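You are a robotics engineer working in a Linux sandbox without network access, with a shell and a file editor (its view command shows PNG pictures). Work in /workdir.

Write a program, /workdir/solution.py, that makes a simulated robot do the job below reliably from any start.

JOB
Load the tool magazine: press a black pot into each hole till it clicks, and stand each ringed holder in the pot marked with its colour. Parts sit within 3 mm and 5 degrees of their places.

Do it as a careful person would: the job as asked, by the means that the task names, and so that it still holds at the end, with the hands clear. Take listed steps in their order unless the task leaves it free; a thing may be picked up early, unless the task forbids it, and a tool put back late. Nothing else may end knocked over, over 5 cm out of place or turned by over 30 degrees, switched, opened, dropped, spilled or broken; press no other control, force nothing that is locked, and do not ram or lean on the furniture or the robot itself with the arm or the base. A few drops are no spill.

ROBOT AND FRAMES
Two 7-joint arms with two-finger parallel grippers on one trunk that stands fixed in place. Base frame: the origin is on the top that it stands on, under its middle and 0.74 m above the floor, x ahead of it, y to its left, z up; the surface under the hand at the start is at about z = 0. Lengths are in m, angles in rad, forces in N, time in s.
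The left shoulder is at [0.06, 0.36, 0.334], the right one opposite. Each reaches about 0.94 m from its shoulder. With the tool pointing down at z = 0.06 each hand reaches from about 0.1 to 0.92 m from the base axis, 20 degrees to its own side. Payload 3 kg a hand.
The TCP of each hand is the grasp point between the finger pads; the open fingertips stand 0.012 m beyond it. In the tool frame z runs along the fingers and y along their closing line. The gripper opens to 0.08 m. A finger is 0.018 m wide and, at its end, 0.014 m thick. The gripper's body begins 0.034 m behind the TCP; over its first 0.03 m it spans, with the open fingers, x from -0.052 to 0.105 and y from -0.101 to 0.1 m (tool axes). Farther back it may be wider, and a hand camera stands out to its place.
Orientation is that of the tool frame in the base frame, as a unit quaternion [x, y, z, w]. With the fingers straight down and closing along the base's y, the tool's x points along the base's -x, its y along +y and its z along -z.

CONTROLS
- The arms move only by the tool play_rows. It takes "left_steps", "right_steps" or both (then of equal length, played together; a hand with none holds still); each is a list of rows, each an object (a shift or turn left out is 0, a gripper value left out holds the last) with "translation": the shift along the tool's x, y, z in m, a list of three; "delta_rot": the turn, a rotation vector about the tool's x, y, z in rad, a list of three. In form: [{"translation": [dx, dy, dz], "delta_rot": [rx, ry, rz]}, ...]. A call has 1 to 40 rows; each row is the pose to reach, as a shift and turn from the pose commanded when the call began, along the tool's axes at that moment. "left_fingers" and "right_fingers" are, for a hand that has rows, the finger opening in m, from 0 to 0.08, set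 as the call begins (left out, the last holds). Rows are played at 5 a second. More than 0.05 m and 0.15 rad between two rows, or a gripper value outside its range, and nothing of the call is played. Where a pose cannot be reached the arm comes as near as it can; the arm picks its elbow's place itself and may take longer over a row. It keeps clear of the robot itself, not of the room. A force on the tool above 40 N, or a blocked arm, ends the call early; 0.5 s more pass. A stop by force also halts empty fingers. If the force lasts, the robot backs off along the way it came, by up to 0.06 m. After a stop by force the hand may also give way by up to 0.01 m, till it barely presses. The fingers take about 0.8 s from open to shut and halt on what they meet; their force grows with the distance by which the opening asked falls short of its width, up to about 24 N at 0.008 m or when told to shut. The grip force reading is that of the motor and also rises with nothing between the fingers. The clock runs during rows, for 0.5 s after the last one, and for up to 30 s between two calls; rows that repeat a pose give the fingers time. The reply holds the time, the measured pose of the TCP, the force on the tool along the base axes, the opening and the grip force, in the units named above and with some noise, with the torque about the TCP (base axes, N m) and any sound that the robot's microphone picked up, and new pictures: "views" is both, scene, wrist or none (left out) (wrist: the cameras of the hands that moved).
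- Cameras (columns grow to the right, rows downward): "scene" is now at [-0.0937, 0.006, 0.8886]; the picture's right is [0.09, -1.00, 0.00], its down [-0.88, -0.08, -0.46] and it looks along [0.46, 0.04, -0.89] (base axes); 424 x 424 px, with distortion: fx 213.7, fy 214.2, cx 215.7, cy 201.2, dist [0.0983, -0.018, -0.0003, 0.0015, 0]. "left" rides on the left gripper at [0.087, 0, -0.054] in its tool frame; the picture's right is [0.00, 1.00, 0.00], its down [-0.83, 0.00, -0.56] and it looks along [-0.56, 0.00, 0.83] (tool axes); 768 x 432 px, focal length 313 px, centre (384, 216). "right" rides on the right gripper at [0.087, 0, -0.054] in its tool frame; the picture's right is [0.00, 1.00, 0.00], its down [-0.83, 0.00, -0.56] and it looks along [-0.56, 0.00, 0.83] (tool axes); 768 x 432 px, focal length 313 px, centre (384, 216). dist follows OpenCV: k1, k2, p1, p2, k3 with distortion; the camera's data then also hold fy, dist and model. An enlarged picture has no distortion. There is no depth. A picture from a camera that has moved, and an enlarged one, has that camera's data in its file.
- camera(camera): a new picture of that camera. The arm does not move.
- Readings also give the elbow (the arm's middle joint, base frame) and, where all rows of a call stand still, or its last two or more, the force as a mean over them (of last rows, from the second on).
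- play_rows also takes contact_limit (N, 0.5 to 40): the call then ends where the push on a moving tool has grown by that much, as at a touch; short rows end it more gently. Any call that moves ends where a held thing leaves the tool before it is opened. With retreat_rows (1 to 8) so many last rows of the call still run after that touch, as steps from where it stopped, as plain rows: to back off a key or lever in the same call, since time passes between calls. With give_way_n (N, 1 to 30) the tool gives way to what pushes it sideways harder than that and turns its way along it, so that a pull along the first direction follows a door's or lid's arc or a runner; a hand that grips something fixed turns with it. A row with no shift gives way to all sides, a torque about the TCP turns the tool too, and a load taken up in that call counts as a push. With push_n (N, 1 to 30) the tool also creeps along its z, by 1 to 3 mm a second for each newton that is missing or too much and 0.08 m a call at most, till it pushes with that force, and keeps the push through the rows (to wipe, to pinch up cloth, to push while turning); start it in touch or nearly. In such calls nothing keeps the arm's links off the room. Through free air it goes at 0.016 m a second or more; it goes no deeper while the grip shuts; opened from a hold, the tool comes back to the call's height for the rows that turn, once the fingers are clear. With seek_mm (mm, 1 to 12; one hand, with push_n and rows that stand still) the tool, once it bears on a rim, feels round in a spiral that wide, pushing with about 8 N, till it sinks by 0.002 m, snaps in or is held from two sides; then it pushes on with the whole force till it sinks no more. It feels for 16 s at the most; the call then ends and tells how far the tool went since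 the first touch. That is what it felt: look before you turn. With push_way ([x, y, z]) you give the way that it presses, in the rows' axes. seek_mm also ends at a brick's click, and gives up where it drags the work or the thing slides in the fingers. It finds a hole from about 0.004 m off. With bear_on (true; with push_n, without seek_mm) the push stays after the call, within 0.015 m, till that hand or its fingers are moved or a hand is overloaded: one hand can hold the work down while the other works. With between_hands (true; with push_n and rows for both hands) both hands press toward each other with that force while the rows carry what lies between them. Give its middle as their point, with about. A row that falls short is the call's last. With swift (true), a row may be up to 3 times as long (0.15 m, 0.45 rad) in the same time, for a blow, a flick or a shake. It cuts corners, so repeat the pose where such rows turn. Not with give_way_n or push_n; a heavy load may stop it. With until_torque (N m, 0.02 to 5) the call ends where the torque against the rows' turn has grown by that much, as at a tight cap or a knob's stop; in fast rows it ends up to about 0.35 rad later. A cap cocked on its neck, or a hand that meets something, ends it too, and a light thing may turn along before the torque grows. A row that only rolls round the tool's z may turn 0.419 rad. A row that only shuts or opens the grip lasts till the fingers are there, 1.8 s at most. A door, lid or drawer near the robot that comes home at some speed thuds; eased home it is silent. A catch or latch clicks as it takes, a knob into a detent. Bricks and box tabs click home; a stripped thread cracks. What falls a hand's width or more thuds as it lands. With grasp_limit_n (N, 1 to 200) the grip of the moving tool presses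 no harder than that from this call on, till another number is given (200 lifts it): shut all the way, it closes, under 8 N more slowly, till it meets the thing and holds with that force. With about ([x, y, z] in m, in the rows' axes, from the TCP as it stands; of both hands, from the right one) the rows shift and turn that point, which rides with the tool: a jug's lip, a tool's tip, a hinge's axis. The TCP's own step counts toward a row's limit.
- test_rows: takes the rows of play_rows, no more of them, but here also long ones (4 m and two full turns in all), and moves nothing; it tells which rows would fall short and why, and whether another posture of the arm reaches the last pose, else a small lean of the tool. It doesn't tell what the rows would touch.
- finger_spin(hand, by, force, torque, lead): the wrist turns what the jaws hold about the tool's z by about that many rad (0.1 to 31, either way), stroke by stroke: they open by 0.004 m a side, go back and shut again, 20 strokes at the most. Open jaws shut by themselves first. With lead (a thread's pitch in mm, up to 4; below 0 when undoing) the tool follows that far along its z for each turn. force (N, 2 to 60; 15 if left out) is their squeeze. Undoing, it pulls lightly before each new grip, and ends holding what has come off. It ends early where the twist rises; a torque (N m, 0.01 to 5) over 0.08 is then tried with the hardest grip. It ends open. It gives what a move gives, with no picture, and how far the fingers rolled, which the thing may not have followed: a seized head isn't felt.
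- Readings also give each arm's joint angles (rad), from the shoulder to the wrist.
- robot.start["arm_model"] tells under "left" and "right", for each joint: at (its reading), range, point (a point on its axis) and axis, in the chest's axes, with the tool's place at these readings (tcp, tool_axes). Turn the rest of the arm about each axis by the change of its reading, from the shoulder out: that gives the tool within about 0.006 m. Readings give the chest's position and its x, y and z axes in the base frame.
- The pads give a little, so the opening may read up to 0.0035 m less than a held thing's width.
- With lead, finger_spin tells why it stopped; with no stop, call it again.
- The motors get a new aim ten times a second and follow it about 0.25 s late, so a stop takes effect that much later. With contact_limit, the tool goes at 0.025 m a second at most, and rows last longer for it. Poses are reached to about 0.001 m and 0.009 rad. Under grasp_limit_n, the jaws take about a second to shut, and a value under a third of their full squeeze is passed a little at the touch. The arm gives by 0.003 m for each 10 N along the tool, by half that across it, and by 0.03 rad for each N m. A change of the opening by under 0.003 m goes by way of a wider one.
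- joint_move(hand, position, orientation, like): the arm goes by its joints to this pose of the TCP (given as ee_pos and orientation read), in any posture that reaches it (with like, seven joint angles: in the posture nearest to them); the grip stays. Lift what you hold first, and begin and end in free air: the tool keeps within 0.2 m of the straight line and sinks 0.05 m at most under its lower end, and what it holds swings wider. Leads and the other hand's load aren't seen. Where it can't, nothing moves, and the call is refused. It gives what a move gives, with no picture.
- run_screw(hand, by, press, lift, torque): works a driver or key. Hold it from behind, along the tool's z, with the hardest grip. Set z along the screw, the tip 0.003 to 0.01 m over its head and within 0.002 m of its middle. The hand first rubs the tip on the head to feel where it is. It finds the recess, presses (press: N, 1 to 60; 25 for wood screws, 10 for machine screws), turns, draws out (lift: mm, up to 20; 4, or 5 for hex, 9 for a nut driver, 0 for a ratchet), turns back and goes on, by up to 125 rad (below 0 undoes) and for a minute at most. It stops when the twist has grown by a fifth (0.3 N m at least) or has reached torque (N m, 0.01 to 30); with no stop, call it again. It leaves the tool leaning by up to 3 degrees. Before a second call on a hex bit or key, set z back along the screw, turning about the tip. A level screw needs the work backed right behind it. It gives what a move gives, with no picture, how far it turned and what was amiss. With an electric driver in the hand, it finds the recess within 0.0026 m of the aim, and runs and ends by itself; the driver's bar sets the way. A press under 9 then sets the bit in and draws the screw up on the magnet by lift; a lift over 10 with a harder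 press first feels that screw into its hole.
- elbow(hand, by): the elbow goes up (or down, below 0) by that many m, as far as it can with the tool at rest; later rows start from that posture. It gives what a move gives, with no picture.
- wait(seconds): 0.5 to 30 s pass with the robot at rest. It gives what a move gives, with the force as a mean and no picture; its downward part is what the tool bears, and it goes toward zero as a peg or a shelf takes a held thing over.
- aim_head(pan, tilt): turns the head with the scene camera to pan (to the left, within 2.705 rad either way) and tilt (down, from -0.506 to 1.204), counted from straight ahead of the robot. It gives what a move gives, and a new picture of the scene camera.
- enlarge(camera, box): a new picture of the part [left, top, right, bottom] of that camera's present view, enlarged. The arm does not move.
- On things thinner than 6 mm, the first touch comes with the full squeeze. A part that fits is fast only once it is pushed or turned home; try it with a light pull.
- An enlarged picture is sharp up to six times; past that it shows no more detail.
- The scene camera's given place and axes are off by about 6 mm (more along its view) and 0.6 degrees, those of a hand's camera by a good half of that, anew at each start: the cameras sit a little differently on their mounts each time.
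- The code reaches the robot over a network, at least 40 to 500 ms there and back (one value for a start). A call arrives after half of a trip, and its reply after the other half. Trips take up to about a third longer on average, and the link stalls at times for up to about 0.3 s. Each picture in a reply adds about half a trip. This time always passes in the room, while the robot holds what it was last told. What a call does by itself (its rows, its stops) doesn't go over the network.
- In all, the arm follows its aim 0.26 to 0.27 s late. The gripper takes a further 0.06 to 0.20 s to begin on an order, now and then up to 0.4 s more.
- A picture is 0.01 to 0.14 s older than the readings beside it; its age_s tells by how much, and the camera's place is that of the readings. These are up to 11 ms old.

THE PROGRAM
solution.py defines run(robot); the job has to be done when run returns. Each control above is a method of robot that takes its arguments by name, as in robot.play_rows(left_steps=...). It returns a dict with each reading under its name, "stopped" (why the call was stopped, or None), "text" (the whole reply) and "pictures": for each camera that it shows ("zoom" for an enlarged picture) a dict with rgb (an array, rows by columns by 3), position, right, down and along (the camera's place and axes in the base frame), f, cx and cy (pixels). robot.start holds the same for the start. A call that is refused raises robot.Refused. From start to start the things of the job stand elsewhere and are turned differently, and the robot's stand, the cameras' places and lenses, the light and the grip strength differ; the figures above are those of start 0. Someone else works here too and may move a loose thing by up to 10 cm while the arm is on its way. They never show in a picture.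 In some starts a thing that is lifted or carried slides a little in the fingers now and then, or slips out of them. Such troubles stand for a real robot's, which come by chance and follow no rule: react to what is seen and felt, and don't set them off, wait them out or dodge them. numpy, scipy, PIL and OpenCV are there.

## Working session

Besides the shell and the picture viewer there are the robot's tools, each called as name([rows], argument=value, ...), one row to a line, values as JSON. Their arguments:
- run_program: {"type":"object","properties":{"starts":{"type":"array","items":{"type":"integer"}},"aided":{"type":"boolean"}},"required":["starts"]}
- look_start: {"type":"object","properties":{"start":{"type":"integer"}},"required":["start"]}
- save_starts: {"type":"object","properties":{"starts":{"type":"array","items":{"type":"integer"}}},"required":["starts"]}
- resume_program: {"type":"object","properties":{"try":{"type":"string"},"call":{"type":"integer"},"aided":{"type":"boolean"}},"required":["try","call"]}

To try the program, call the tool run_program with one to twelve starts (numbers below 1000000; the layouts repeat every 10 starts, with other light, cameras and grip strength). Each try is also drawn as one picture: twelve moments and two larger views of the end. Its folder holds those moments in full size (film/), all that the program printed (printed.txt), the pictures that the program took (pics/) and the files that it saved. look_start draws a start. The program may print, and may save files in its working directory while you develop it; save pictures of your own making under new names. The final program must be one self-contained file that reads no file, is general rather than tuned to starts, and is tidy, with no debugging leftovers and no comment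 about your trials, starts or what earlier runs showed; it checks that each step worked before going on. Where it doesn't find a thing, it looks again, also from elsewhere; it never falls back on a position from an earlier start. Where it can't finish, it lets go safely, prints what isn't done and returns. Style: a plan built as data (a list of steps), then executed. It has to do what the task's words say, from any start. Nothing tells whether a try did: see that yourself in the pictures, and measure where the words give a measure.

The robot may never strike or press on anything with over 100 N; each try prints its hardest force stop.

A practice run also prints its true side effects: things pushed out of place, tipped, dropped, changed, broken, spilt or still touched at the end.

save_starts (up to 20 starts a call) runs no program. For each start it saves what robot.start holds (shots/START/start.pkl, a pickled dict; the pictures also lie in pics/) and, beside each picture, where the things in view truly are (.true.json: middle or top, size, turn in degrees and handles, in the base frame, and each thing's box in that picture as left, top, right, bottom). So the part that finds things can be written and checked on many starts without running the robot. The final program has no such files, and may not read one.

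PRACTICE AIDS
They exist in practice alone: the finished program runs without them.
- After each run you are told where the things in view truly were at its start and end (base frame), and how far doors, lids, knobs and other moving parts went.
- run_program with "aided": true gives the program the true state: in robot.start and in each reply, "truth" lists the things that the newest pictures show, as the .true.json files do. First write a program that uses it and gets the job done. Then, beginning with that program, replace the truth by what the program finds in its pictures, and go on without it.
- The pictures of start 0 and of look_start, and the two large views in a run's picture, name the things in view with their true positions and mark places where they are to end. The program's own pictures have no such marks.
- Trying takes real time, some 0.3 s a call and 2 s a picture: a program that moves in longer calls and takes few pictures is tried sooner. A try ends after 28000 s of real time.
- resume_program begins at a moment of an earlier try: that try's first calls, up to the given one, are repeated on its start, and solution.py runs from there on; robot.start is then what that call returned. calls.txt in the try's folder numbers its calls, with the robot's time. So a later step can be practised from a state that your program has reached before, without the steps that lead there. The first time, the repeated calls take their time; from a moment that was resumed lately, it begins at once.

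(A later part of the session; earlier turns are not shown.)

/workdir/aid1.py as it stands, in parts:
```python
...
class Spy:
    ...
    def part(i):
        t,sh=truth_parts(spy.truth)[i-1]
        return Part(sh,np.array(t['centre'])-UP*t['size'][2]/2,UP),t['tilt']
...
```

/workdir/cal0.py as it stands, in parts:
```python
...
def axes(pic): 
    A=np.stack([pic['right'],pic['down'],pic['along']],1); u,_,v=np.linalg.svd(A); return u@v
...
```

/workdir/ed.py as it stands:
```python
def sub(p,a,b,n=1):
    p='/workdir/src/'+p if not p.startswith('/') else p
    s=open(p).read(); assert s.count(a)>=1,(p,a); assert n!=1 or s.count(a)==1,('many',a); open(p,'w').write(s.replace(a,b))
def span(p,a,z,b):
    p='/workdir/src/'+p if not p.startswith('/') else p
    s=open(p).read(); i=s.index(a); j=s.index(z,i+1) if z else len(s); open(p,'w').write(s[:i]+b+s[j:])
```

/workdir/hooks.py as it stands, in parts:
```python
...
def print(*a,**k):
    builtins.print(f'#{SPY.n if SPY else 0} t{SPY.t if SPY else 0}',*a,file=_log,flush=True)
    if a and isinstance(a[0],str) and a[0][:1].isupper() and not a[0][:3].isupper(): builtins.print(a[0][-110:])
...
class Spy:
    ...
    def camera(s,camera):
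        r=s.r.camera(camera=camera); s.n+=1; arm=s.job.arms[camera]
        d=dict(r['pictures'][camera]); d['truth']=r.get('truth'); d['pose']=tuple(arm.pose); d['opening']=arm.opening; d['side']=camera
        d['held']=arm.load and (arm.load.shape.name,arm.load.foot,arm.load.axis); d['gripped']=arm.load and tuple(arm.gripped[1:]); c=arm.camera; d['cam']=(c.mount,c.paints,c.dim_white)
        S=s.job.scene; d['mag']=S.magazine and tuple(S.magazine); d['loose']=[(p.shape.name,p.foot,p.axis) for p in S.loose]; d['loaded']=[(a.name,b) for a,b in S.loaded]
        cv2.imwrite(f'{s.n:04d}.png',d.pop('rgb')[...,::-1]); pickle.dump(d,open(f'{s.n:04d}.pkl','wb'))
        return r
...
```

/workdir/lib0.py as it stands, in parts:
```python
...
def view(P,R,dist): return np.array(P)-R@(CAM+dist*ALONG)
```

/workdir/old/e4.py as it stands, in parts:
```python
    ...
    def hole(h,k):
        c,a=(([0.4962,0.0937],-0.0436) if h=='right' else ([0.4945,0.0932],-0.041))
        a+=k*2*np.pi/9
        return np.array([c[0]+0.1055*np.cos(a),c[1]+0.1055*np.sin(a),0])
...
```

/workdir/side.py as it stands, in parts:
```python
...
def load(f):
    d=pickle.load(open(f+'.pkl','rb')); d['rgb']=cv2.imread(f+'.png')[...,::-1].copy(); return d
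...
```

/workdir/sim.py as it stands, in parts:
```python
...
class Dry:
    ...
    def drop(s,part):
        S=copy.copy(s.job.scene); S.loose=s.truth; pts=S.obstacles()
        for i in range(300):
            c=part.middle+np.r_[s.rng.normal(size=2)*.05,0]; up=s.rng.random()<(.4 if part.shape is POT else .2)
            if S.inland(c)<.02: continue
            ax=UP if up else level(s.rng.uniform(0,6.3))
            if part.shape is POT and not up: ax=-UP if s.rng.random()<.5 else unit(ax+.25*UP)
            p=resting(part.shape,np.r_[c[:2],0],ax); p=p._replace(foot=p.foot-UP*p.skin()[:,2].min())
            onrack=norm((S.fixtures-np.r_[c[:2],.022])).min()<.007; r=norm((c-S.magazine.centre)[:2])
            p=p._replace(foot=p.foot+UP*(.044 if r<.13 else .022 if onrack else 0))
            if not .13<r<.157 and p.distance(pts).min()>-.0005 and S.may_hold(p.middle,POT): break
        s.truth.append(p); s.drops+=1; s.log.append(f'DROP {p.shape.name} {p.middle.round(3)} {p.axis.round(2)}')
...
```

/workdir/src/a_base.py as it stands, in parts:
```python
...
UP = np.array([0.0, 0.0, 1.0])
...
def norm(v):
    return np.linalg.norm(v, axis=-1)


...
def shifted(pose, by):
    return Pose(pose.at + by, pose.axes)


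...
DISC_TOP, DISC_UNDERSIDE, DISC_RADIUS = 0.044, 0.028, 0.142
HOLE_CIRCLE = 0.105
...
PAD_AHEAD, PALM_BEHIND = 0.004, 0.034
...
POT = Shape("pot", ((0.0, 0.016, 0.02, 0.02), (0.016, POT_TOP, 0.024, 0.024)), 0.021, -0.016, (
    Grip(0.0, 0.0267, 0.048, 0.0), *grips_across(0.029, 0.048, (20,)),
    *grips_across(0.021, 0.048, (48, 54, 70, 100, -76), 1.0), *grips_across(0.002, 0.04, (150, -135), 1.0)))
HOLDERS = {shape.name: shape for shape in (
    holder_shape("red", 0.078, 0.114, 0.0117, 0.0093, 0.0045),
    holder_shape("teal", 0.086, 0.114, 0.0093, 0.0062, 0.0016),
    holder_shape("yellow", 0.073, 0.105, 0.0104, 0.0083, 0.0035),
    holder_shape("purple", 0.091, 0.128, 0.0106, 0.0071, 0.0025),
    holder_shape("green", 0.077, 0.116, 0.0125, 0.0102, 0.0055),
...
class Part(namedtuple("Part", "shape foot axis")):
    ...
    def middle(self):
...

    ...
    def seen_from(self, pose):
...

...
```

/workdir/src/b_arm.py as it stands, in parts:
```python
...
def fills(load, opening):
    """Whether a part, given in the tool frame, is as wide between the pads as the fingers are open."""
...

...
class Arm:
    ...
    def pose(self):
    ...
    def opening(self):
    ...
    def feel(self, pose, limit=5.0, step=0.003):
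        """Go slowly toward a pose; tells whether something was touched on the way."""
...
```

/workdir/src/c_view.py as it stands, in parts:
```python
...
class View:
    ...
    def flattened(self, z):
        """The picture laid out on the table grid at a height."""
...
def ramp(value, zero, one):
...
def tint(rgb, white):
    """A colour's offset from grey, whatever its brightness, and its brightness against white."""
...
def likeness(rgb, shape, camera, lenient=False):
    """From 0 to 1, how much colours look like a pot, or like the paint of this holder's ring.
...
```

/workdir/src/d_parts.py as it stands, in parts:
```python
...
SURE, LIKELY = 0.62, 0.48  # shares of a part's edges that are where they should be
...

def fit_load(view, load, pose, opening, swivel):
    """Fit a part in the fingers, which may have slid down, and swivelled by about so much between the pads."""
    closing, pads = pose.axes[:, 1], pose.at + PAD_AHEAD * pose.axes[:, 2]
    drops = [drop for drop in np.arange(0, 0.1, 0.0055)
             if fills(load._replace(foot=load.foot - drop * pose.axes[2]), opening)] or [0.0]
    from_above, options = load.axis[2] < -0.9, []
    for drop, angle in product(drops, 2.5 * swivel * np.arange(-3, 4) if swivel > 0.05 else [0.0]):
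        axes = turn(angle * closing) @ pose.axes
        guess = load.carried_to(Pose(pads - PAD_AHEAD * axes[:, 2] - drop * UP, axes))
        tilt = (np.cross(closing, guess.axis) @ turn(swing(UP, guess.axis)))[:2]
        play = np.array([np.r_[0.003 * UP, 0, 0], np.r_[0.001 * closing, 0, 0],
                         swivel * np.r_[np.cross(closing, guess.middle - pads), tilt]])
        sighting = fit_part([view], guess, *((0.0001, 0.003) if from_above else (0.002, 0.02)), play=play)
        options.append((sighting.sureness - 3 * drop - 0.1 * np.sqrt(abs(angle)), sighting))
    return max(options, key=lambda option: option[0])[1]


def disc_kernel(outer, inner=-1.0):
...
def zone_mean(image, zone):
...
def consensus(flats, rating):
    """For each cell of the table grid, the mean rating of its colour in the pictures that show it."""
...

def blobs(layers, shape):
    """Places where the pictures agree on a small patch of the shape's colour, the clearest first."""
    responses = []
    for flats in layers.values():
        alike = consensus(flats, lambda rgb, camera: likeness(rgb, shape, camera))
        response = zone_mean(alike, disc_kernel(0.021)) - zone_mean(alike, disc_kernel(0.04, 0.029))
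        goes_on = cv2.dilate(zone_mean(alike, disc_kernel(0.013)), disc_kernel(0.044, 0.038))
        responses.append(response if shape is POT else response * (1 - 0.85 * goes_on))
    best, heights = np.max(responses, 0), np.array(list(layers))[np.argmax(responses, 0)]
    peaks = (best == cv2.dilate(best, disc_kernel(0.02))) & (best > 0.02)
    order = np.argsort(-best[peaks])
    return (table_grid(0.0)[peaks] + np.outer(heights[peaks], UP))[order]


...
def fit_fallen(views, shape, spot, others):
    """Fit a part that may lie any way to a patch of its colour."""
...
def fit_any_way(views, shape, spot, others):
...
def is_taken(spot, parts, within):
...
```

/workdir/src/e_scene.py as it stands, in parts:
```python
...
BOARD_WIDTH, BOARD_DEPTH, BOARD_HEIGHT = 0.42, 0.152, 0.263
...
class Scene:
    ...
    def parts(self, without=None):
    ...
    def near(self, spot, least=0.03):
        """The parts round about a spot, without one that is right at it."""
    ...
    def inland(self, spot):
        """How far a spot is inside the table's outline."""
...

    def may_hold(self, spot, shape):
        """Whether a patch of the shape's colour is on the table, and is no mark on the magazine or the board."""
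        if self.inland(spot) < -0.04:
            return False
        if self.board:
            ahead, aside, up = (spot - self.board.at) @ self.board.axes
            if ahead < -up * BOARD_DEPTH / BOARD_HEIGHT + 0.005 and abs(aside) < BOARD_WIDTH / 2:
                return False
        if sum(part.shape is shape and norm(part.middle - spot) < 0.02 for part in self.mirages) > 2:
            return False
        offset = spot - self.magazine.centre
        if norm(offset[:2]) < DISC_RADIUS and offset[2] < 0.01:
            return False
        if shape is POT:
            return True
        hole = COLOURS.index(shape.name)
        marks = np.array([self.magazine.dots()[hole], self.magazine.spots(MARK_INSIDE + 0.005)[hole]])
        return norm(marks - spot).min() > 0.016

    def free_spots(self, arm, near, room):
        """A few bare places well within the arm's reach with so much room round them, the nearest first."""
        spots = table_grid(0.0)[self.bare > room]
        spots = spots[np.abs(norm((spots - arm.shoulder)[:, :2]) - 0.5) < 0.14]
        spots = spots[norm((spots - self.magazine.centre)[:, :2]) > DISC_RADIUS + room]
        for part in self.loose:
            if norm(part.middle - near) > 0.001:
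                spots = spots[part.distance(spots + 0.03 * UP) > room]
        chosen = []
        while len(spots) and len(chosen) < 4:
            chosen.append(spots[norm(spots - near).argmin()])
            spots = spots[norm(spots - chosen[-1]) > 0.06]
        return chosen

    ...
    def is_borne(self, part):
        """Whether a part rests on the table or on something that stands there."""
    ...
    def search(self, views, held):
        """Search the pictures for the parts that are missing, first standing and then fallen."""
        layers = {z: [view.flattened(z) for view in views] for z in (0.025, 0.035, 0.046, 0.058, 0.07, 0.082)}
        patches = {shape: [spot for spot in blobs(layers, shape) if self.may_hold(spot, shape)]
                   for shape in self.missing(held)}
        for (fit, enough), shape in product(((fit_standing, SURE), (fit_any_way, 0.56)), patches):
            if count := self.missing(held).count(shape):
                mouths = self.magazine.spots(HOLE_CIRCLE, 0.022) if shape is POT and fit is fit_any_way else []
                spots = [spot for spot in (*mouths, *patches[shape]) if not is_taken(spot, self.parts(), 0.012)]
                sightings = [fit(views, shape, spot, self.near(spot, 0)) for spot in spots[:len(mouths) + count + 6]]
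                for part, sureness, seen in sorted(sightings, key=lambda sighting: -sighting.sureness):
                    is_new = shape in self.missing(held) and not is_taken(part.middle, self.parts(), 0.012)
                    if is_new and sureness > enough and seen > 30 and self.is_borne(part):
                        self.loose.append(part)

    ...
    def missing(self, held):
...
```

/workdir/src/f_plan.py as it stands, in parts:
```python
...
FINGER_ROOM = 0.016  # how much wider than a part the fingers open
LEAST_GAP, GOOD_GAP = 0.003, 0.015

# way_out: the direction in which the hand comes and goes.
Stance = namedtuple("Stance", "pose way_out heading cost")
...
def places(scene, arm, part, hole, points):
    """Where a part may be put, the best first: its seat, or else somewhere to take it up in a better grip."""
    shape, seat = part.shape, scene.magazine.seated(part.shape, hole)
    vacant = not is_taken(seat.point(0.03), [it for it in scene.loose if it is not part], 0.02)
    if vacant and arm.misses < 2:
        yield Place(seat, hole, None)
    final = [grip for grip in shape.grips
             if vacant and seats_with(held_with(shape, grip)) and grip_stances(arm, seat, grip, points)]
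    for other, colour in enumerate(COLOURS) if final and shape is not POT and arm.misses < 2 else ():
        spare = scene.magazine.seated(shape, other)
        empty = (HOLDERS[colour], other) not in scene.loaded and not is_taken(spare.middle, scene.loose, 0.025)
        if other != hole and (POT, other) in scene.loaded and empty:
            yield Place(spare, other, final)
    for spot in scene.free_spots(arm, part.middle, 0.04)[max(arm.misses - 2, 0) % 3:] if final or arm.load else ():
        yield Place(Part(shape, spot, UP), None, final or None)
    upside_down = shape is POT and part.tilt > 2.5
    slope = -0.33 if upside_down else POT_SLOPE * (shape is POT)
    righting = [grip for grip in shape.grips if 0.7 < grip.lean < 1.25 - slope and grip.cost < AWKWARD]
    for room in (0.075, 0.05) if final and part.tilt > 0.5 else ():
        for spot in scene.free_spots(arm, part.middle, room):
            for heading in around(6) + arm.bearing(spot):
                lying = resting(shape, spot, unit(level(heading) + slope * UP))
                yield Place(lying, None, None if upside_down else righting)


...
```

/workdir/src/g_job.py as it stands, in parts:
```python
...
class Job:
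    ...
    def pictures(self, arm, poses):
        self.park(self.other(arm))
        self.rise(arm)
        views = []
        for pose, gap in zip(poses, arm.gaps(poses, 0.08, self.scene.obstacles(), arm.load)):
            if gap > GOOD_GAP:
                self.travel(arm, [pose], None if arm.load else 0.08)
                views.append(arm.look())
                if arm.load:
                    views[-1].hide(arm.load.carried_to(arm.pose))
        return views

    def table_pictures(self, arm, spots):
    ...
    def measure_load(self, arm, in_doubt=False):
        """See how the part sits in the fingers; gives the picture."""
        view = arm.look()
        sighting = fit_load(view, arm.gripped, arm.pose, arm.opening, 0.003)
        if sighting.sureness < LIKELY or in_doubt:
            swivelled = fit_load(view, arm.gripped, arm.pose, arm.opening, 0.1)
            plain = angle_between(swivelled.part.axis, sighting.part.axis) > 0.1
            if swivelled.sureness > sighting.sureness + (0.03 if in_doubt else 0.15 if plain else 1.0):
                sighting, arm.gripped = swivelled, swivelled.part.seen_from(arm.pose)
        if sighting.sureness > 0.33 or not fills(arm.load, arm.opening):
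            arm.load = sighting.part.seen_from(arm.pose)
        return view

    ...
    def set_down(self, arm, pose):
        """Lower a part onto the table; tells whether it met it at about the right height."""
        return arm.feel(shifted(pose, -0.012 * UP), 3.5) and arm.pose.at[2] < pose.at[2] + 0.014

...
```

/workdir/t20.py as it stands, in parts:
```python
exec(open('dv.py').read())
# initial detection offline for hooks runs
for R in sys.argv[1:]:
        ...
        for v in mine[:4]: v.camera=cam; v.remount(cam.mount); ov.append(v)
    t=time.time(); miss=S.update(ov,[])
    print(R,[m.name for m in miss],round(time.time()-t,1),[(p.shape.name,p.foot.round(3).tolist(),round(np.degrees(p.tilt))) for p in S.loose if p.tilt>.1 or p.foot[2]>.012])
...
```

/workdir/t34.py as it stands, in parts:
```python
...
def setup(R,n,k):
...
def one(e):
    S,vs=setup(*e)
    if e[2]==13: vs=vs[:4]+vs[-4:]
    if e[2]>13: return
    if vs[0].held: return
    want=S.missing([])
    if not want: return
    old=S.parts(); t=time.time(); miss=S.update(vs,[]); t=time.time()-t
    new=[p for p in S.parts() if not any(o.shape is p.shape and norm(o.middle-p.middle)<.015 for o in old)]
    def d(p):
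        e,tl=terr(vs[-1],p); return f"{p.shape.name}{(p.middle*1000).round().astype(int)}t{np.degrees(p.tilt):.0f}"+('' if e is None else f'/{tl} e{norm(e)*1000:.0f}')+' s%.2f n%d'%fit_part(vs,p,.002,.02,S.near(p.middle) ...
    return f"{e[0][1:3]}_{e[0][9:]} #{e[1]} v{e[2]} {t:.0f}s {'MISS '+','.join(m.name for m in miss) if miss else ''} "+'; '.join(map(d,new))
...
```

```bash
cd /workdir && python3 - <<'EOF'
from ed import *
span('d_parts.py','def blobs(layers, shape):','    best, heights =','''def blackness(rgb, _, camera):
    return ramp(tint(rgb, camera.dim_white)[1], 0.3, 0.15)


def blobs(layers, shape, rating):
    """Places where the pictures agree on a small patch that is rated like the shape, the clearest first."""
    responses = []
    for flats in layers.values():
        alike = consensus(flats, lambda rgb, camera: rating(rgb, shape, camera))
        response = zone_mean(alike, disc_kernel(0.021)) - zone_mean(alike, disc_kernel(0.04, 0.029))
        goes_on = cv2.dilate(zone_mean(alike, disc_kernel(0.013)), disc_kernel(0.044, 0.038))
        responses.append(response if shape is POT else response * (1 - 0.85 * goes_on))
''')
span('e_scene.py','    def may_hold(self','    def free_spots','''    def over_disc(self, spot):
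        return norm((spot - self.magazine.centre)[:2]) < DISC_RADIUS + 0.005

    def may_hold(self, spot, shape):
        """Whether a part may be at a spot: it is on the table, not on the board, and has not been ruled out."""
        if self.board:
            ahead, aside, up = (spot - self.board.at) @ self.board.axes
            if ahead < -up * BOARD_DEPTH / BOARD_HEIGHT + 0.005 and abs(aside) < BOARD_WIDTH / 2:
                return False
        ruled_out = sum(part.shape is shape and norm(part.middle - spot) < 0.02 for part in self.mirages) > 2
        return self.inland(spot) > -0.04 and not ruled_out and not is_taken(spot, self.parts(), 0.012)

    def hints(self, layers, shape, count):
        """Where to look for so many parts: at patches of their colour, and for pots at dark places on the disc."""
        def first(number, spots):
            return [spot for spot in spots if self.may_hold(spot, shape)][:number]

        lying = DISC_TOP + 0.021
        patches = [np.r_[spot[:2], max(spot[2], lying)] if self.over_disc(spot) and spot[2] > DISC_TOP else spot
                   for spot in blobs(layers, shape, likeness)]
        if shape is not POT:
            return first(count + 8, patches)
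        dark = filter(self.over_disc, blobs({z: layers[z] for z in layers if abs(z - lying) < 0.01}, POT, blackness))
        mouths = self.magazine.spots(HOLE_CIRCLE, lying - DISC_TOP)
        patches = [spot for spot in patches if norm(mouths[:, :2] - spot[:2]).min() > 0.02]
        return first(count + 6, patches) + first(5, dark) + first(len(mouths), mouths)

''')
span('e_scene.py','        patches = {shape: [spot','                for part, sureness, seen in sorted','''        hints = {shape: self.hints(layers, shape, count) for shape, count in Counter(self.missing(held)).items()}
        for (fit, enough), shape in product(((fit_standing, SURE), (fit_any_way, 0.56)), hints):
            if shape in self.missing(held):
                spots = [spot for spot in hints[shape] if self.may_hold(spot, shape)]
                sightings = [fit(views, shape, spot, self.near(spot, 0)) for spot in spots]
''')
span('d_parts.py','def fit_load(','    from_above, options','''def slides(load, pose, opening):
    """How far a part in the fingers may have slid down, going by their opening."""
    return [drop for drop in np.arange(0, 0.1, 0.0055) if fills(lowered(load, pose, drop), opening)] or [0.0]


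def lowered(load, pose, drop):
    return load._replace(foot=load.foot - drop * pose.axes[2])


def fit_load(view, load, pose, opening, swivel):
    """Fit a part in the fingers, which may have slid down, and swivelled by about so much between the pads."""
    closing, pads, drops = pose.axes[:, 1], pose.at + PAD_AHEAD * pose.axes[:, 2], slides(load, pose, opening)
''')
span('g_job.py','            if swivelled.sureness > sighting','        return view\n','''            if swivelled.sureness > max(0.4, sighting.sureness + (0.03 if in_doubt else 0.15 if plain else 1.0)):
                sighting, arm.gripped = swivelled, swivelled.part.seen_from(arm.pose)
        if sighting.sureness > 0.33:
            arm.load = sighting.part.seen_from(arm.pose)
        elif not fills(arm.load, arm.opening):
            arm.load = lowered(arm.gripped, arm.pose, slides(arm.gripped, arm.pose, arm.opening)[-1])
            arm.misses = max(arm.misses, MISSES)
''')
sub('g_job.py','"""See how the part sits in the fingers; gives the picture."""','"""See how the part sits in the fingers; gives the picture. One that has slid out of sight is to be put down."""')
sub('f_plan.py','arm.misses < 2','arm.misses < MISSES',2)
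sub('f_plan.py','arm.misses - 2','arm.misses - MISSES')
sub('f_plan.py','LEAST_GAP, GOOD_GAP = 0.003, 0.015\n','LEAST_GAP, GOOD_GAP = 0.003, 0.015\nMISSES = 2  # after so many failures to bring a load home, it is put on the table and gripped anew\n')
sub('g_job.py','arm.feel(shifted(pose, -0.012 * UP), 3.5) and','arm.feel(shifted(pose, -0.05 * UP), 3.5) and')
sub('/workdir/t34.py',"    if e[2]==13: vs=vs[:4]+vs[-4:]\n","    if e[2]==13 and e[0]<'019': vs=vs[:4]+vs[-4:]\n    elif e[2]==13: return\n")
sub('/workdir/sim.py',"S.may_hold(p.middle,POT)","S.may_hold(p.middle,POT)")
EOF
export OMP_NUM_THREADS=1; time python3 t34.py '019*' | cut -c1-140
```

```text
19_50 #98 v8 2s pot[394 13 69]t11/12 e1 s0.90 n285
19_50 #184 v8 13s pot[370 -45 66]t0/0 e1 s0.81 n328
19_50 #229 v8 12s pot[ 659 -187 24]t72 s0.77 n214
19_50 #278 v8 1s pot[ 477 -163 31]t0/0 e1 s0.92 n371
19_50 #357 v8 1s pot[ 516 -426 22]t0 s0.91 n228
19_50 #442 v8 27s red[368 332 29]t69/69 e1 s0.88 n246; white[296 345 20]t91/90 e1 s0.77 n233
19_50 #545 v8 7s MISS green 
19_50 #653 v8 15s MISS green 
19_53 #101 v8 2s pot[471 95 70]t15/16 e2 s0.87 n266
19_53 #171 v8 2s pot[ 384 -152 22]t0 s0.90 n280
19_53 #201 v8 2s pot[405 104 66]t0 s0.88 n262
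19_53 #266 v8 10s pot[476 -74 28]t32/31 e2 s0.77 n380
19_53 #397 v8 14s white[517 151 64]t91/90 e1 s0.73 n342
19_53 #498 v8 13s orange[502 500 21]t90/90 e2 s0.69 n261
19_55 #104 v8 2s pot[495 169 66]t0/0 e2 s0.91 n297
19_55 #150 v8 2s pot[ 357 -261 22]t0/0 e2 s0.91 n242
19_55 #218 v8 12s pot[512 -78 33]t65/64 e1 s0.74 n385
19_55 #291 v8 2s pot[ 468 -148 31]t0 s0.94 n306
19_55 #412 v8 2s white[569 23 77]t0/0 e1 s0.73 n283
19_55 #517 v8 8s purple[389 246 20]t90/90 e1 s0.70 n410
19_56 #102 v8 2s pot[484 128 69]t9 s0.88 n287
19_56 #185 v8 2s pot[515 -40 67]t0/0 e2 s0.87 n363
19_56 #252 v8 8s pot[534 -84 33]t60/59 e2 s0.74 n419
19_56 #358 v8 15s white[490 114 64]t90/90 e1 s0.75 n306
19_56 #467 v8 7s red[536 98 64]t90/90 e1 s0.77 n290
19_58 #103 v8 2s pot[512 166 66]t0/0 e2 s0.78 n320
19_58 #169 v8 2s pot[ 547 -190 26]t0/0 e2 s0.83 n287; pot[512 166 65]t0/0 e2 s0.83 n331
19_58 #246 v8 15s pot[500 195 66]t0/0 e1 s0.76 n291; pot[ 384 -189 24]t74/73 e1 s0.77 n208
19_58 #285 v8 2s pot[310 180 21]t0/0 e2 s0.92 n230
19_58 #334 v8 14s pot[ 409 -105 5]t180/180 e0 s0.73 n155
19_58 #371 v8 15s pot[366 -93 24]t74/72 e2 s0.77 n254
19_58 #417 v8 14s pot[353 -91 24]t73/72 e1 s0.67 n244
19_58 #554 v8 11s pot[448 1 58]t24/22 e2 s0.82 n322
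19_58 #604 v8 2s pot[ 529 -136 30]t0/0 e1 s0.83 n356
19_58 #715 v8 2s white[586 22 77]t0/0 e2 s0.69 n290
19_58 #819 v8 2s teal[535 316 70]t0/0 e2 s0.74 n412
19_59 #102 v8 2s pot[504 148 66]t0 s0.86 n308
19_59 #216 v8 2s pot[428 39 65]t0/0 e1 s0.84 n269
19_59 #288 v8 1s pot[ 517 -181 31]t0 s0.93 n309
19_59 #393 v8 1s orange[462 352 70]t0/0 e1 s0.80 n215
19_59 #507 v8 10s green[355 419 20]t101/100 e1 s0.72 n184
real	2m29.900s
user	4m45.489s
sys	0m1.503s
```

```bash
cd /workdir && cat > t35.py <<'EOF'
exec(open('t34.py').read().split("def one")[0])
S,vs=setup('019_start50',545,8); sh=HOLDERS['green']; c=np.array([.318,.041,.072])
layers = {z: [view.flattened(z) for view in vs] for z in (0.025, 0.035, 0.046, 0.058, 0.07, 0.082)}
B=blobs(layers,sh,likeness); print(len(B),[(i,b.round(3).tolist(),S.may_hold(b,sh)) for i,b in enumerate(B) if norm((b-c)[:2])<.06])
print(np.round(S.hints(layers,sh,1),2).tolist())
for d in ((0,0,0),(.01,0,0),(0,.015,0),(-.015,.015,-.01)):
    s=fit_fallen(vs,sh,c+d,S.near(c,0)); print(s.part.middle.round(3),s.part.axis.round(2),round(s.sureness,2),s.seen,S.is_borne(s.part),is_taken(s.part.middle,S.parts(),.012))
EOF
python3 t35.py
```

```text
11 [(0, [0.368, 0.048, 0.035], True), (1, [0.304, 0.076, 0.035], False)]
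[[0.37, 0.05, 0.04], [0.23, 0.19, 0.08], [0.31, 0.16, 0.08]]
[0.318 0.044 0.072] [-0.72 -0.44 -0.53] 0.7 161.0 True False
[0.318 0.044 0.072] [-0.72 -0.44 -0.53] 0.7 161.0 True False
[0.318 0.044 0.072] [-0.72 -0.44 -0.53] 0.7 157.0 True False
[0.317 0.044 0.07 ] [-0.73 -0.46 -0.51] 0.66 164.0 True False
```

```bash
cd /workdir && cat > t35.py <<'EOF'
exec(open('t34.py').read().split("def one")[0])
for R,n,nm,c in (('019_start50',545,'green',(318,44,72)),('019_start50',442,'red',(368,332,29)),('019_start53',498,'orange',(502,500,21)),('019_start55',517,'purple',(389,246,20)),('019_start56',467,'red',(536,98,64)),('019_start59',507,'green',(355,419,20))):
    S,vs=setup(R,n,8); sh=HOLDERS[nm]; c=np.array(c)/1000
    layers = {z: [view.flattened(z) for view in vs] for z in (0.025, 0.035, 0.046, 0.058, 0.07, 0.082)}
    def steel(rgb,s,cam): return likeness(rgb,HOLDERS['white'],cam)
    def both(rgb,s,cam): return np.maximum(.7*steel(rgb,s,cam),likeness(rgb,s,cam))
    for rt in (likeness,steel,both):
        B=[b for b in blobs(layers,sh,rt) if S.may_hold(b,sh)]; print([(i,round(norm((b-c)[:2])*1000),round((b-c)[2]*1000)) for i,b in enumerate(B) if norm((b-c)[:2])<.035],len(B),end=' | ')
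    print(R,nm)
EOF
python3 t35.py
```

```text
[] 3 | [(7, 7, 10)] 66 | [(10, 4, 10)] 61 | 019_start50 green
[] 4 | [] 83 | [] 81 | 019_start50 red
[(2, 2, 4), (3, 2, 4)] 6 | [(1, 26, 4)] 92 | [(1, 14, 4)] 84 | 019_start53 orange
[(1, 7, 15)] 3 | [(3, 23, 15)] 95 | [(4, 16, 15)] 92 | 019_start55 purple
[(0, 16, 6)] 2 | [(10, 31, 6)] 89 | [(8, 16, 6)] 86 | 019_start56 red
[(2, 6, 5)] 3 | [(6, 17, 15)] 83 | [(7, 12, 15)] 83 | 019_start59 green
```

```bash
cd /workdir && python3 - <<'EOF'
from ed import *
span('e_scene.py','    def hints(self','    def free_spots','''    def hints(self, layers, shape, count):
        """Where to look for so many parts, at first and at last.

        A holder shows by its ring or else its bright steel; a pot by being dark, or it may sit askew in a hole.
        """
        def possible(spots):
            return [spot for spot in spots if self.may_hold(spot, shape)]

        lying = DISC_TOP + 0.021
        patches = possible(np.r_[spot[:2], lying] if self.over_disc(spot) and DISC_TOP < spot[2] < lying else spot
                           for spot in blobs(layers, shape, likeness))
        if shape is not POT:
            return patches[:9], possible(blobs(layers, HOLDERS["white"], likeness))[:14]
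        dark = filter(self.over_disc, blobs({z: layers[z] for z in layers if abs(z - lying) < 0.01}, POT, blackness))
        mouths = self.magazine.spots(HOLE_CIRCLE, lying - DISC_TOP)
        patches = [spot for spot in patches if norm(mouths[:, :2] - spot[:2]).min() > 0.02]
        return patches[:count + 6] + possible(dark)[:5] + possible(mouths), patches[count + 6:count + 16]

''')
span('e_scene.py','        for (fit, enough), shape','                sightings = [fit(','''        stages = ((0, fit_standing, SURE), (0, fit_any_way, 0.56), (1, fit_any_way, SURE))
        for (group, fit, enough), shape in product(stages, hints):
            if shape in self.missing(held):
                spots = [spot for spot in hints[shape][group] if self.may_hold(spot, shape)]
''')
EOF
export OMP_NUM_THREADS=1; time python3 t34.py '019_start50' '01[1-4]*' | cut -c1-140; python3 t20.py $(ls runs | grep -E '^01[14589]') 2>&1 | paste - - | awk '{$1=$1};1' | cut -c6-150
```

```text
011_start0/ [] 7.4 [('pink', [0.613, 0.329, 0.002], 12)] maxerr [0.0011 0.0013 0.0016]
011_start1/ ['green'] 42.7 [] maxerr [0.0021 0.0012 0.0018]
011_start2/ [] 27.9 [] maxerr [0.0013 0.0015 0.0015]
011_start3/ [] 23.4 [('red', [0.598, 0.528, 0.02], 90)] maxerr [0.0012 0.0013 0.0019]
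011_start6/ ['yellow'] 51.5 [] maxerr [0.0008 0.0016 0.0016]
014_start20/ [] 7.9 [('pink', [0.615, 0.329, 0.003], 11)] maxerr [0.0011 0.0018 0.0026]
014_start25/ [] 9.2 [] maxerr [0.0024 0.0014 0.0018]
014_start28/ [] 9.1 [] maxerr [0.0014 0.001 0.0019]
014_start29/ [] 9.0 [] maxerr [0.0014 0.0017 0.002 ]
014_start33/ ['red'] 43.0 [] maxerr [0.0009 0.0012 0.0022]
014_start36/ ['yellow'] 47.3 [] maxerr [0.0013 0.0012 0.0017]
015_start41/ [] 8.7 [] maxerr [0.0013 0.0014 0.0021]
015_start42/ [] 8.8 [] maxerr [0.0008 0.001 0.001 ]
015_start44/ [] 9.5 [] maxerr [0.0021 0.001 0.0027]
015_start47/ [] 8.9 [] maxerr [0.0008 0.0013 0.0018]
018_start51/ [] 8.9 [] maxerr [0.0019 0.0014 0.0014]
018_start52/ [] 8.9 [] maxerr [0.0015 0.0009 0.0016]
018_start54/ [] 8.0 [] maxerr [0.0012 0.0017 0.0011]
018_start57/ [] 9.2 [] maxerr [0.0013 0.0011 0.0017]
019_start50/ [] 8.7 [('pink', [0.614, 0.329, 0.002], 12)] maxerr [0.0013 0.0007 0.0015]
019_start53/ [] 23.9 [('red', [0.597, 0.528, 0.021], 91)] maxerr [0.001 0.0017 0.0014]
019_start55/ [] 9.2 [] maxerr [0.0011 0.0013 0.0021]
019_start56/ ['yellow'] 49.5 [] maxerr [0.0015 0.0009 0.0018]
019_start58/ [] 8.5 [] maxerr [0.0015 0.0026 0.0045]
019_start59/ [] 12.9 [] maxerr [0.001 0.001 0.0019]Traceback (most recent call last):
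  File "/workdir/t34.py", line 29, in <module>
    E=[e for R in sorted(sum((glob.glob('runs/'+a) for a in sys.argv[1:]),[])) for e in events(R[5:])]
                                                                                        ~~~~~~^^^^^^^
  File "/workdir/t34.py", line 6, in events
    for l in open(f'runs/{R}/log.txt'):
             ~~~~^^^^^^^^^^^^^^^^^^^^^
FileNotFoundError: [Errno 2] No such file or directory: 'runs/013_start28/log.txt'

real	0m0.768s
user	0m0.550s
sys	0m0.088s
```

```bash
cd /workdir && export OMP_NUM_THREADS=1; sed -e 's/^    t=time.time(); miss=S.update(ov,\[\])/    t=time.time(); miss=S.update(ov,[]); dbg(S,ov,miss)/' t20.py > t37.py; python3 - <<'EOF'
s=open('/workdir/t37.py').read().replace("# initial","""def dbg(S,vs,miss):
    layers = {z: [view.flattened(z) for view in vs] for z in (0.025, 0.035, 0.046, 0.058, 0.07, 0.082)}
    for sh in miss:
        c=np.array([t['centre'] for v in vs for t in v.d['truth'] if sh.name in t['name']][0])
        print(c,[(i,b.round(3).tolist(),S.may_hold(b,sh)) for i,b in enumerate(blobs(layers,sh,likeness)) if norm((b-c)[:2])<.05])
        for h in sum(S.hints(layers,sh,1),[]):
            if norm((h-c)[:2])<.05:
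                s=fit_any_way(vs,sh,h,S.near(h,0)); print('  ',h.round(3),s.part.middle.round(3),s.part.axis.round(2),round(s.sureness,2),s.seen,S.is_borne(s.part))
# initial""")
open('/workdir/t37.py','w').write(s)
EOF
(python3 t37.py 011_start1 014_start33 > /tmp/a.txt &  python3 t37.py 019_start56 014_start36 > /tmp/b.txt; wait); cat /tmp/a.txt /tmp/b.txt | cut -c1-200; python3 t34.py '019_start50' '01[124]*' | cut -c1-140
```

```text
[0.39  0.366 0.058] [(14, [0.392, 0.368, 0.035], True)]
runs/011_start1/ ['green'] 34.9 []
   maxerr [0.0021 0.0012 0.0018]
[0.601 0.585 0.02 ] [(17, [0.596, 0.572, 0.025], True), (18, [0.6, 0.576, 0.025], True), (19, [0.6, 0.572, 0.025], True)]
   [0.6   0.544 0.046] [0.599 0.549 0.041] [ 0.04  1.   -0.06] 0.38 155.0 False
runs/014_start33/ ['red'] 38.4 []
   maxerr [0.0009 0.0012 0.0022]
[0.351 0.381 0.019] [(13, [0.36, 0.38, 0.025], True), (14, [0.356, 0.38, 0.025], True), (15, [0.36, 0.384, 0.025], True)]
   [0.384 0.384 0.025] [0.373 0.38  0.042] [0. 0. 1.] 0.28 90.0 True
runs/019_start56/ ['yellow'] 41.2 []
   maxerr [0.0015 0.0009 0.0018]
[0.351 0.381 0.019] [(15, [0.36, 0.384, 0.025], True), (16, [0.36, 0.38, 0.025], True), (17, [0.356, 0.38, 0.025], True), (18, [0.364, 0.384, 0.025], True)]
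   [0.384 0.384 0.025] [0.389 0.381 0.024] [-0.98 -0.06 -0.21] 0.3 110.0 True
runs/014_start36/ ['yellow'] 42.8 []
   maxerr [0.0013 0.0012 0.0017]
11_0 #139 v4 1s pot[ 564 -242 26]t0/0 e1 s0.93 n164
11_0 #285 v4 1s purple[627 496 43]t0/0 e1 s0.85 n145
11_0 #410 v4 8s white[507 558 20]t91/90 e0 s0.85 n227
11_2 #437 v4 1s white[387 291 43]t0/0 e1 s0.74 n105
11_3 #166 v4 1s pot[ 613 -191 26]t0/0 e0 s0.92 n155
11_3 #308 v4 10s yellow[391 404 20]t92/90 e0 s0.79 n116
12_20 #169 v4 1s pot[ 427 -169 28]t0 s0.87 n110
12_20 #277 v4 1s pot[ 419 -135 32]t0 s0.89 n110
12_25 #377 v4 1s orange[279 335 43]t0/0 e1 s0.82 n132
12_25 #388 v4 1s orange[278 335 43]t0/0 e1 s0.78 n130
12_25 #399 v4 1s orange[279 335 43]t0/0 e1 s0.82 n130
12_25 #417 v13 2s orange[279 335 43]t0/0 e1 s0.83 n304
12_25 #473 v4 1s orange[279 335 43]t0/0 e1 s0.81 n130; pink[370 284 43]t0/0 e0 s0.87 n116
12_25 #491 v13 3s orange[278 335 43]t0/0 e1 s0.81 n304; pink[370 284 43]t0/0 e0 s0.84 n288
12_27 #128 v4 1s pot[ 393 -246 22]t0/0 e2 s0.89 n96
12_27 #323 v4 1s pot[ 552 -230 31]t0/0 e2 s0.94 n149
12_28 #273 v4 1s pot[ 602 -395 22]t0/0 e2 s0.90 n141
12_28 #315 v4 1s pot[ 638 -223 31]t0 s0.96 n155
12_28 #522 v4 1s blue[347 300 44]t0/0 e1 s0.81 n124
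14_25 #372 v4 19s MISS white 
14_25 #390 v13 30s MISS white 
14_25 #426 v4 20s MISS white 
14_25 #444 v13 26s MISS white 
14_29 #305 v4 6s green[516 519 20]t90/90 e1 s0.87 n265
14_29 #426 v4 4s green[477 534 20]t101/100 e1 s0.79 n215
14_33 #250 v4 19s MISS red 
14_33 #266 v4 12s red[600 571 21]t91/90 e1 s0.79 n189
14_33 #282 v4 11s red[600 571 20]t91/90 e0 s0.83 n194
14_33 #300 v13 14s red[600 571 20]t91/90 e0 s0.83 n194
14_33 #356 v4 10s red[600 571 20]t91/90 e0 s0.80 n196
14_33 #374 v13 15s red[600 571 20]t91/90 e0 s0.81 n196
14_33 #532 v4 11s red[600 571 21]t91/90 e1 s0.81 n195
14_33 #550 v13 14s red[600 571 21]t91/90 e1 s0.80 n195
14_33 #611 v4 11s red[600 571 21]t91/90 e0 s0.78 n178
14_33 #629 v13 13s red[600 571 21]t91/90 e0 s0.79 n178
19_50 #98 v8 2s pot[394 13 69]t11/12 e1 s0.90 n285
19_50 #184 v8 14s pot[370 -45 66]t0/0 e1 s0.81 n328
19_50 #229 v8 12s pot[ 659 -187 24]t72 s0.77 n214
19_50 #278 v8 2s pot[ 477 -163 31]t0/0 e1 s0.92 n371
19_50 #357 v8 1s pot[ 516 -426 22]t0 s0.91 n228
19_50 #442 v8 27s red[368 332 29]t69/69 e1 s0.88 n246; white[296 345 20]t91/90 e1 s0.77 n233
19_50 #545 v8 25s green[318 44 72]t122/122 e0 s0.73 n171
19_50 #653 v8 32s green[318 44 72]t122/122 e0 s0.74 n164
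```

```bash
cd /workdir && cat b.sh && wc -l src/*.py && cat src/e_scene.py
```

```text
#!/bin/bash
cd /workdir; cat src/*.py $@ > solution.py; python3 -m py_compile solution.py; python3 -m pyflakes solution.py 2>/dev/null | head; wc -l solution.py
  212 src/a_base.py
  272 src/b_arm.py
  276 src/c_view.py
  242 src/d_parts.py
  195 src/e_scene.py
  186 src/f_plan.py
  443 src/g_job.py
 1826 total

# ---------------------------------------------------------------------------- what is on the table

BOARD_WIDTH, BOARD_DEPTH, BOARD_HEIGHT = 0.42, 0.152, 0.263
RACK_HEIGHT, CLUTTER_HEIGHT = 0.022, 0.04


def find_board(pale):
    """The middle of the instruction board's foot and its axes, from a map of pale colours."""
    best, best_score = None, 0.38
    cells = np.moveaxis(np.mgrid[-25:26, -62:63], 0, -1) * CELL
    for heading in np.linspace(-0.3, 0.3, 21):
        ahead, aside = np.moveaxis(cells @ turn(UP * heading)[:2, :2], -1, 0)
        foot = (ahead < 0) & (ahead > -0.02) & (np.abs(aside) < BOARD_WIDTH / 2)
        beside = (np.abs(ahead) < 0.02) & (np.abs(aside) < BOARD_WIDTH / 2 + 0.03) & ~foot
        ends = [zone_mean(pale, foot & (sign * aside > 0.2 * BOARD_WIDTH)) for sign in (-1, 1)]
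        score = np.minimum(*ends) - 1.5 * zone_mean(pale, beside)
        if score.max() > best_score:
            best, best_score = Pose(table_grid(0.0).reshape(-1, 3)[score.argmax()], turn(UP * heading)), score.max()
    return best


class Scene:
    """Where everything is believed to be."""

    def __init__(self):
        self.magazine = self.board = None
        self.bare = self.edge = None  # how much bare table there is round each cell; the table's outline
        self.fixtures = np.zeros((0, 3))  # points on the board, the rack and whatever else is in the way
        self.loose = []
        self.loaded = set()  # (shape, hole) of what is in its place
        self.mirages = []  # parts that were not there at a closer look
        self.failed_grips = []  # poses in which the hand did not get hold of a part

    def parts(self, without=None):
        return [part for part in self.loose if part is not without] + [self.magazine.seated(*it) for it in self.loaded]

    def near(self, spot, least=0.03):
        """The parts round about a spot, without one that is right at it."""
        return [part for part in self.parts() if least <= norm((part.middle - spot)[:2]) < 0.2]

    def obstacles(self, without=None):
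        magazine = [self.magazine.skin()] if self.magazine else []
        return np.vstack([self.fixtures, *magazine, *(part.skin() for part in self.parts(without))])

    def map_table(self, views):
        """Find the bare table, the instruction board and the large coloured things that stand about."""
        flats, grid = [view.flattened(0.003) for view in views], table_grid(0.0)
        round_magazine = np.abs(norm(grid - self.magazine.centre) - 0.22) < 0.06
        table_hues = {}
        for camera in {flat.camera for flat in flats}:
            hues = tint(np.vstack([flat.colours[round_magazine[flat.seen]] for flat in flats if flat.camera is camera]),
                        camera.dim_white)[0]
            table_hues[camera] = np.median(hues[norm(hues) > 0.04], axis=0)

        def bare(rgb, camera):
            return hue_likeness(tint(rgb, camera.dim_white)[0], table_hues[camera], 0.45)

        def coloured(rgb, camera):
            return ramp(norm(tint(rgb, camera.dim_white)[0]), 0.05, 0.07) * (1 - bare(rgb, camera))

        def blue(rgb, camera):
            return coloured(rgb, camera) * (tint(rgb, camera.dim_white)[0].argmax(-1) == 2)

        def pale(rgb, camera):
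            hue, light = tint(rgb, camera.paints[-1])
            return ramp(light, 0.5, 0.65) * ramp(norm(hue), 0.1, 0.07) * (1 - bare(rgb, camera))

        def patches(rating):
            found = (consensus(flats, rating) > 0.35).astype(np.uint8)
            found = cv2.morphologyEx(found, cv2.MORPH_OPEN, disc_kernel(0.01))
            _, labels, stats, _ = cv2.connectedComponentsWithStats(found)
            large = ((stats[labels, cv2.CC_STAT_AREA] * CELL ** 2 > 0.005) & (found > 0)).astype(np.uint8)
            return cv2.morphologyEx(large, cv2.MORPH_CLOSE, disc_kernel(0.03)) > 0

        self.bare = cv2.distanceTransform(cv2.medianBlur((consensus(flats, bare) > 0.15).astype(np.uint8), 5),
                                          cv2.DIST_L2, 3) * CELL
        self.edge = cv2.convexHull(grid[self.bare > 0.015][:, :2].astype(np.float32))
        rack, clutter = patches(blue), patches(lambda rgb, camera: coloured(rgb, camera) - blue(rgb, camera))
        heights = np.where(rack, RACK_HEIGHT, CLUTTER_HEIGHT * clutter)
        tops = (grid + heights[..., None] * UP)[::2, ::2]
        self.fixtures, self.board = tops[tops[..., 2] > 0], find_board(consensus(flats, pale)) or self.board
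        if self.board:
            face = [(-BOARD_DEPTH * up, BOARD_WIDTH * aside, BOARD_HEIGHT * up)
                    for up, aside in product(np.linspace(0, 1, 20), np.linspace(-0.52, 0.52, 28))]
            self.fixtures = np.vstack([self.fixtures, self.board.at + np.array(face) @ self.board.axes.T])

    def inland(self, spot):
        """How far a spot is inside the table's outline."""
        return cv2.pointPolygonTest(self.edge, spot[:2], True)

    def over_disc(self, spot):
        return norm((spot - self.magazine.centre)[:2]) < DISC_RADIUS + 0.005

    def may_hold(self, spot, shape):
        """Whether a part may be at a spot: it is on the table, not on the board, and has not been ruled out."""
        if self.board:
            ahead, aside, up = (spot - self.board.at) @ self.board.axes
            if ahead < -up * BOARD_DEPTH / BOARD_HEIGHT + 0.005 and abs(aside) < BOARD_WIDTH / 2:
                return False
        ruled_out = sum(part.shape is shape and norm(part.middle - spot) < 0.02 for part in self.mirages) > 2
        return self.inland(spot) > -0.04 and not ruled_out and not is_taken(spot, self.parts(), 0.012)

    def hints(self, layers, shape, count):
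        """Where to look for so many parts, at first and at last.

        A holder shows by its ring or else its bright steel; a pot by being dark, or it may sit askew in a hole.
        """
        def possible(spots):
            return [spot for spot in spots if self.may_hold(spot, shape)]

        lying = DISC_TOP + 0.021
        patches = possible(np.r_[spot[:2], lying] if self.over_disc(spot) and DISC_TOP < spot[2] < lying else spot
                           for spot in blobs(layers, shape, likeness))
        if shape is not POT:
            return patches[:9], possible(blobs(layers, HOLDERS["white"], likeness))[:14]
        dark = filter(self.over_disc, blobs({z: layers[z] for z in layers if abs(z - lying) < 0.01}, POT, blackness))
        mouths = self.magazine.spots(HOLE_CIRCLE, lying - DISC_TOP)
        patches = [spot for spot in patches if norm(mouths[:, :2] - spot[:2]).min() > 0.02]
        return patches[:count + 6] + possible(dark)[:5] + possible(mouths), patches[count + 6:count + 16]

    def free_spots(self, arm, near, room):
        """A few bare places well within the arm's reach with so much room round them, the nearest first."""
        spots = table_grid(0.0)[self.bare > room]
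        spots = spots[np.abs(norm((spots - arm.shoulder)[:, :2]) - 0.5) < 0.14]
        spots = spots[norm((spots - self.magazine.centre)[:, :2]) > DISC_RADIUS + room]
        for part in self.loose:
            if norm(part.middle - near) > 0.001:
                spots = spots[part.distance(spots + 0.03 * UP) > room]
        chosen = []
        while len(spots) and len(chosen) < 4:
            chosen.append(spots[norm(spots - near).argmin()])
            spots = spots[norm(spots - chosen[-1]) > 0.06]
        return chosen

    def refit_magazine(self, views, also=()):
        """Measure the magazine where it was last seen; tells whether it is still there."""
        magazine, agree, in_sight = fit_magazine(views, self.magazine, [*self.parts(), *also])
        if agree < 0.3 * in_sight - 3:
            return False
        if agree > 25:
            self.magazine = magazine._replace(centre=np.r_[magazine.centre[:2], DISC_TOP])
        return True

    def is_borne(self, part):
        """Whether a part rests on the table or on something that stands there."""
        lowest, points = part.skin()[:, 2].min(), self.obstacles()
        gap = part.distance(points[points[:, 2] < lowest + 0.02]).min(initial=lowest - 0.005)
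        return gap < 0.012 and self.inland(part.middle) > -0.03

    def search(self, views, held):
        """Search the pictures for the parts that are missing, first standing and then fallen."""
        layers = {z: [view.flattened(z) for view in views] for z in (0.025, 0.035, 0.046, 0.058, 0.07, 0.082)}
        hints = {shape: self.hints(layers, shape, count) for shape, count in Counter(self.missing(held)).items()}
        stages = ((0, fit_standing, SURE), (0, fit_any_way, 0.56), (1, fit_any_way, SURE))
        for (group, fit, enough), shape in product(stages, hints):
            if shape in self.missing(held):
                spots = [spot for spot in hints[shape][group] if self.may_hold(spot, shape)]
                sightings = [fit(views, shape, spot, self.near(spot, 0)) for spot in spots]
                for part, sureness, seen in sorted(sightings, key=lambda sighting: -sighting.sureness):
                    is_new = shape in self.missing(held) and not is_taken(part.middle, self.parts(), 0.012)
                    if is_new and sureness > enough and seen > 30 and self.is_borne(part):
                        self.loose.append(part)

    def update(self, views, held):
        """Bring the loose parts up to date with the pictures; gives the shapes that are still missing."""
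        if not self.refit_magazine(views):
            self.magazine = next(filter(None, map(spot_magazine, reversed(views))), self.magazine)
            self.refit_magazine(views)
        sightings = [fit_again(views, part, self.near(part.middle)) for part in self.loose]
        self.loose = [part if seen < 50 else now for part, (now, sureness, seen) in zip(self.loose, sightings)
                      if seen < 50 or sureness > LIKELY]
        if self.missing(held):
            self.search(views, held)
        self.loaded |= {(part.shape, COLOURS.index(part.shape.name)) for part in self.loose if self.is_home(part)}
        self.loose = [squared(part) for part in self.loose if not self.is_home(part)]
        return self.missing(held)

    def is_seated(self, part, hole):
        offset = part.middle - self.magazine.seated(part.shape, hole).middle
        return norm(offset[:2]) < 0.005 and abs(offset[2]) < 0.005 and part.tilt < np.radians(5)

    def is_home(self, part):
        """Whether this is a holder that stands in its own pot."""
        return any(COLOURS[hole] == part.shape.name and self.is_seated(part, hole) for _, hole in self.loaded)

    def missing(self, held):
        wanted = Counter([POT] * len(COLOURS) + list(HOLDERS.values()))
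        return list((wanted - Counter(part.shape for part in self.parts() + held)).elements())


def squared(part):
    """A part that seems to stand on one of its ends is taken to stand quite plumb."""
    return resting(part.shape, part.middle, np.sign(part.axis[2]) * UP) if np.sin(part.tilt) < 0.1 else part
```

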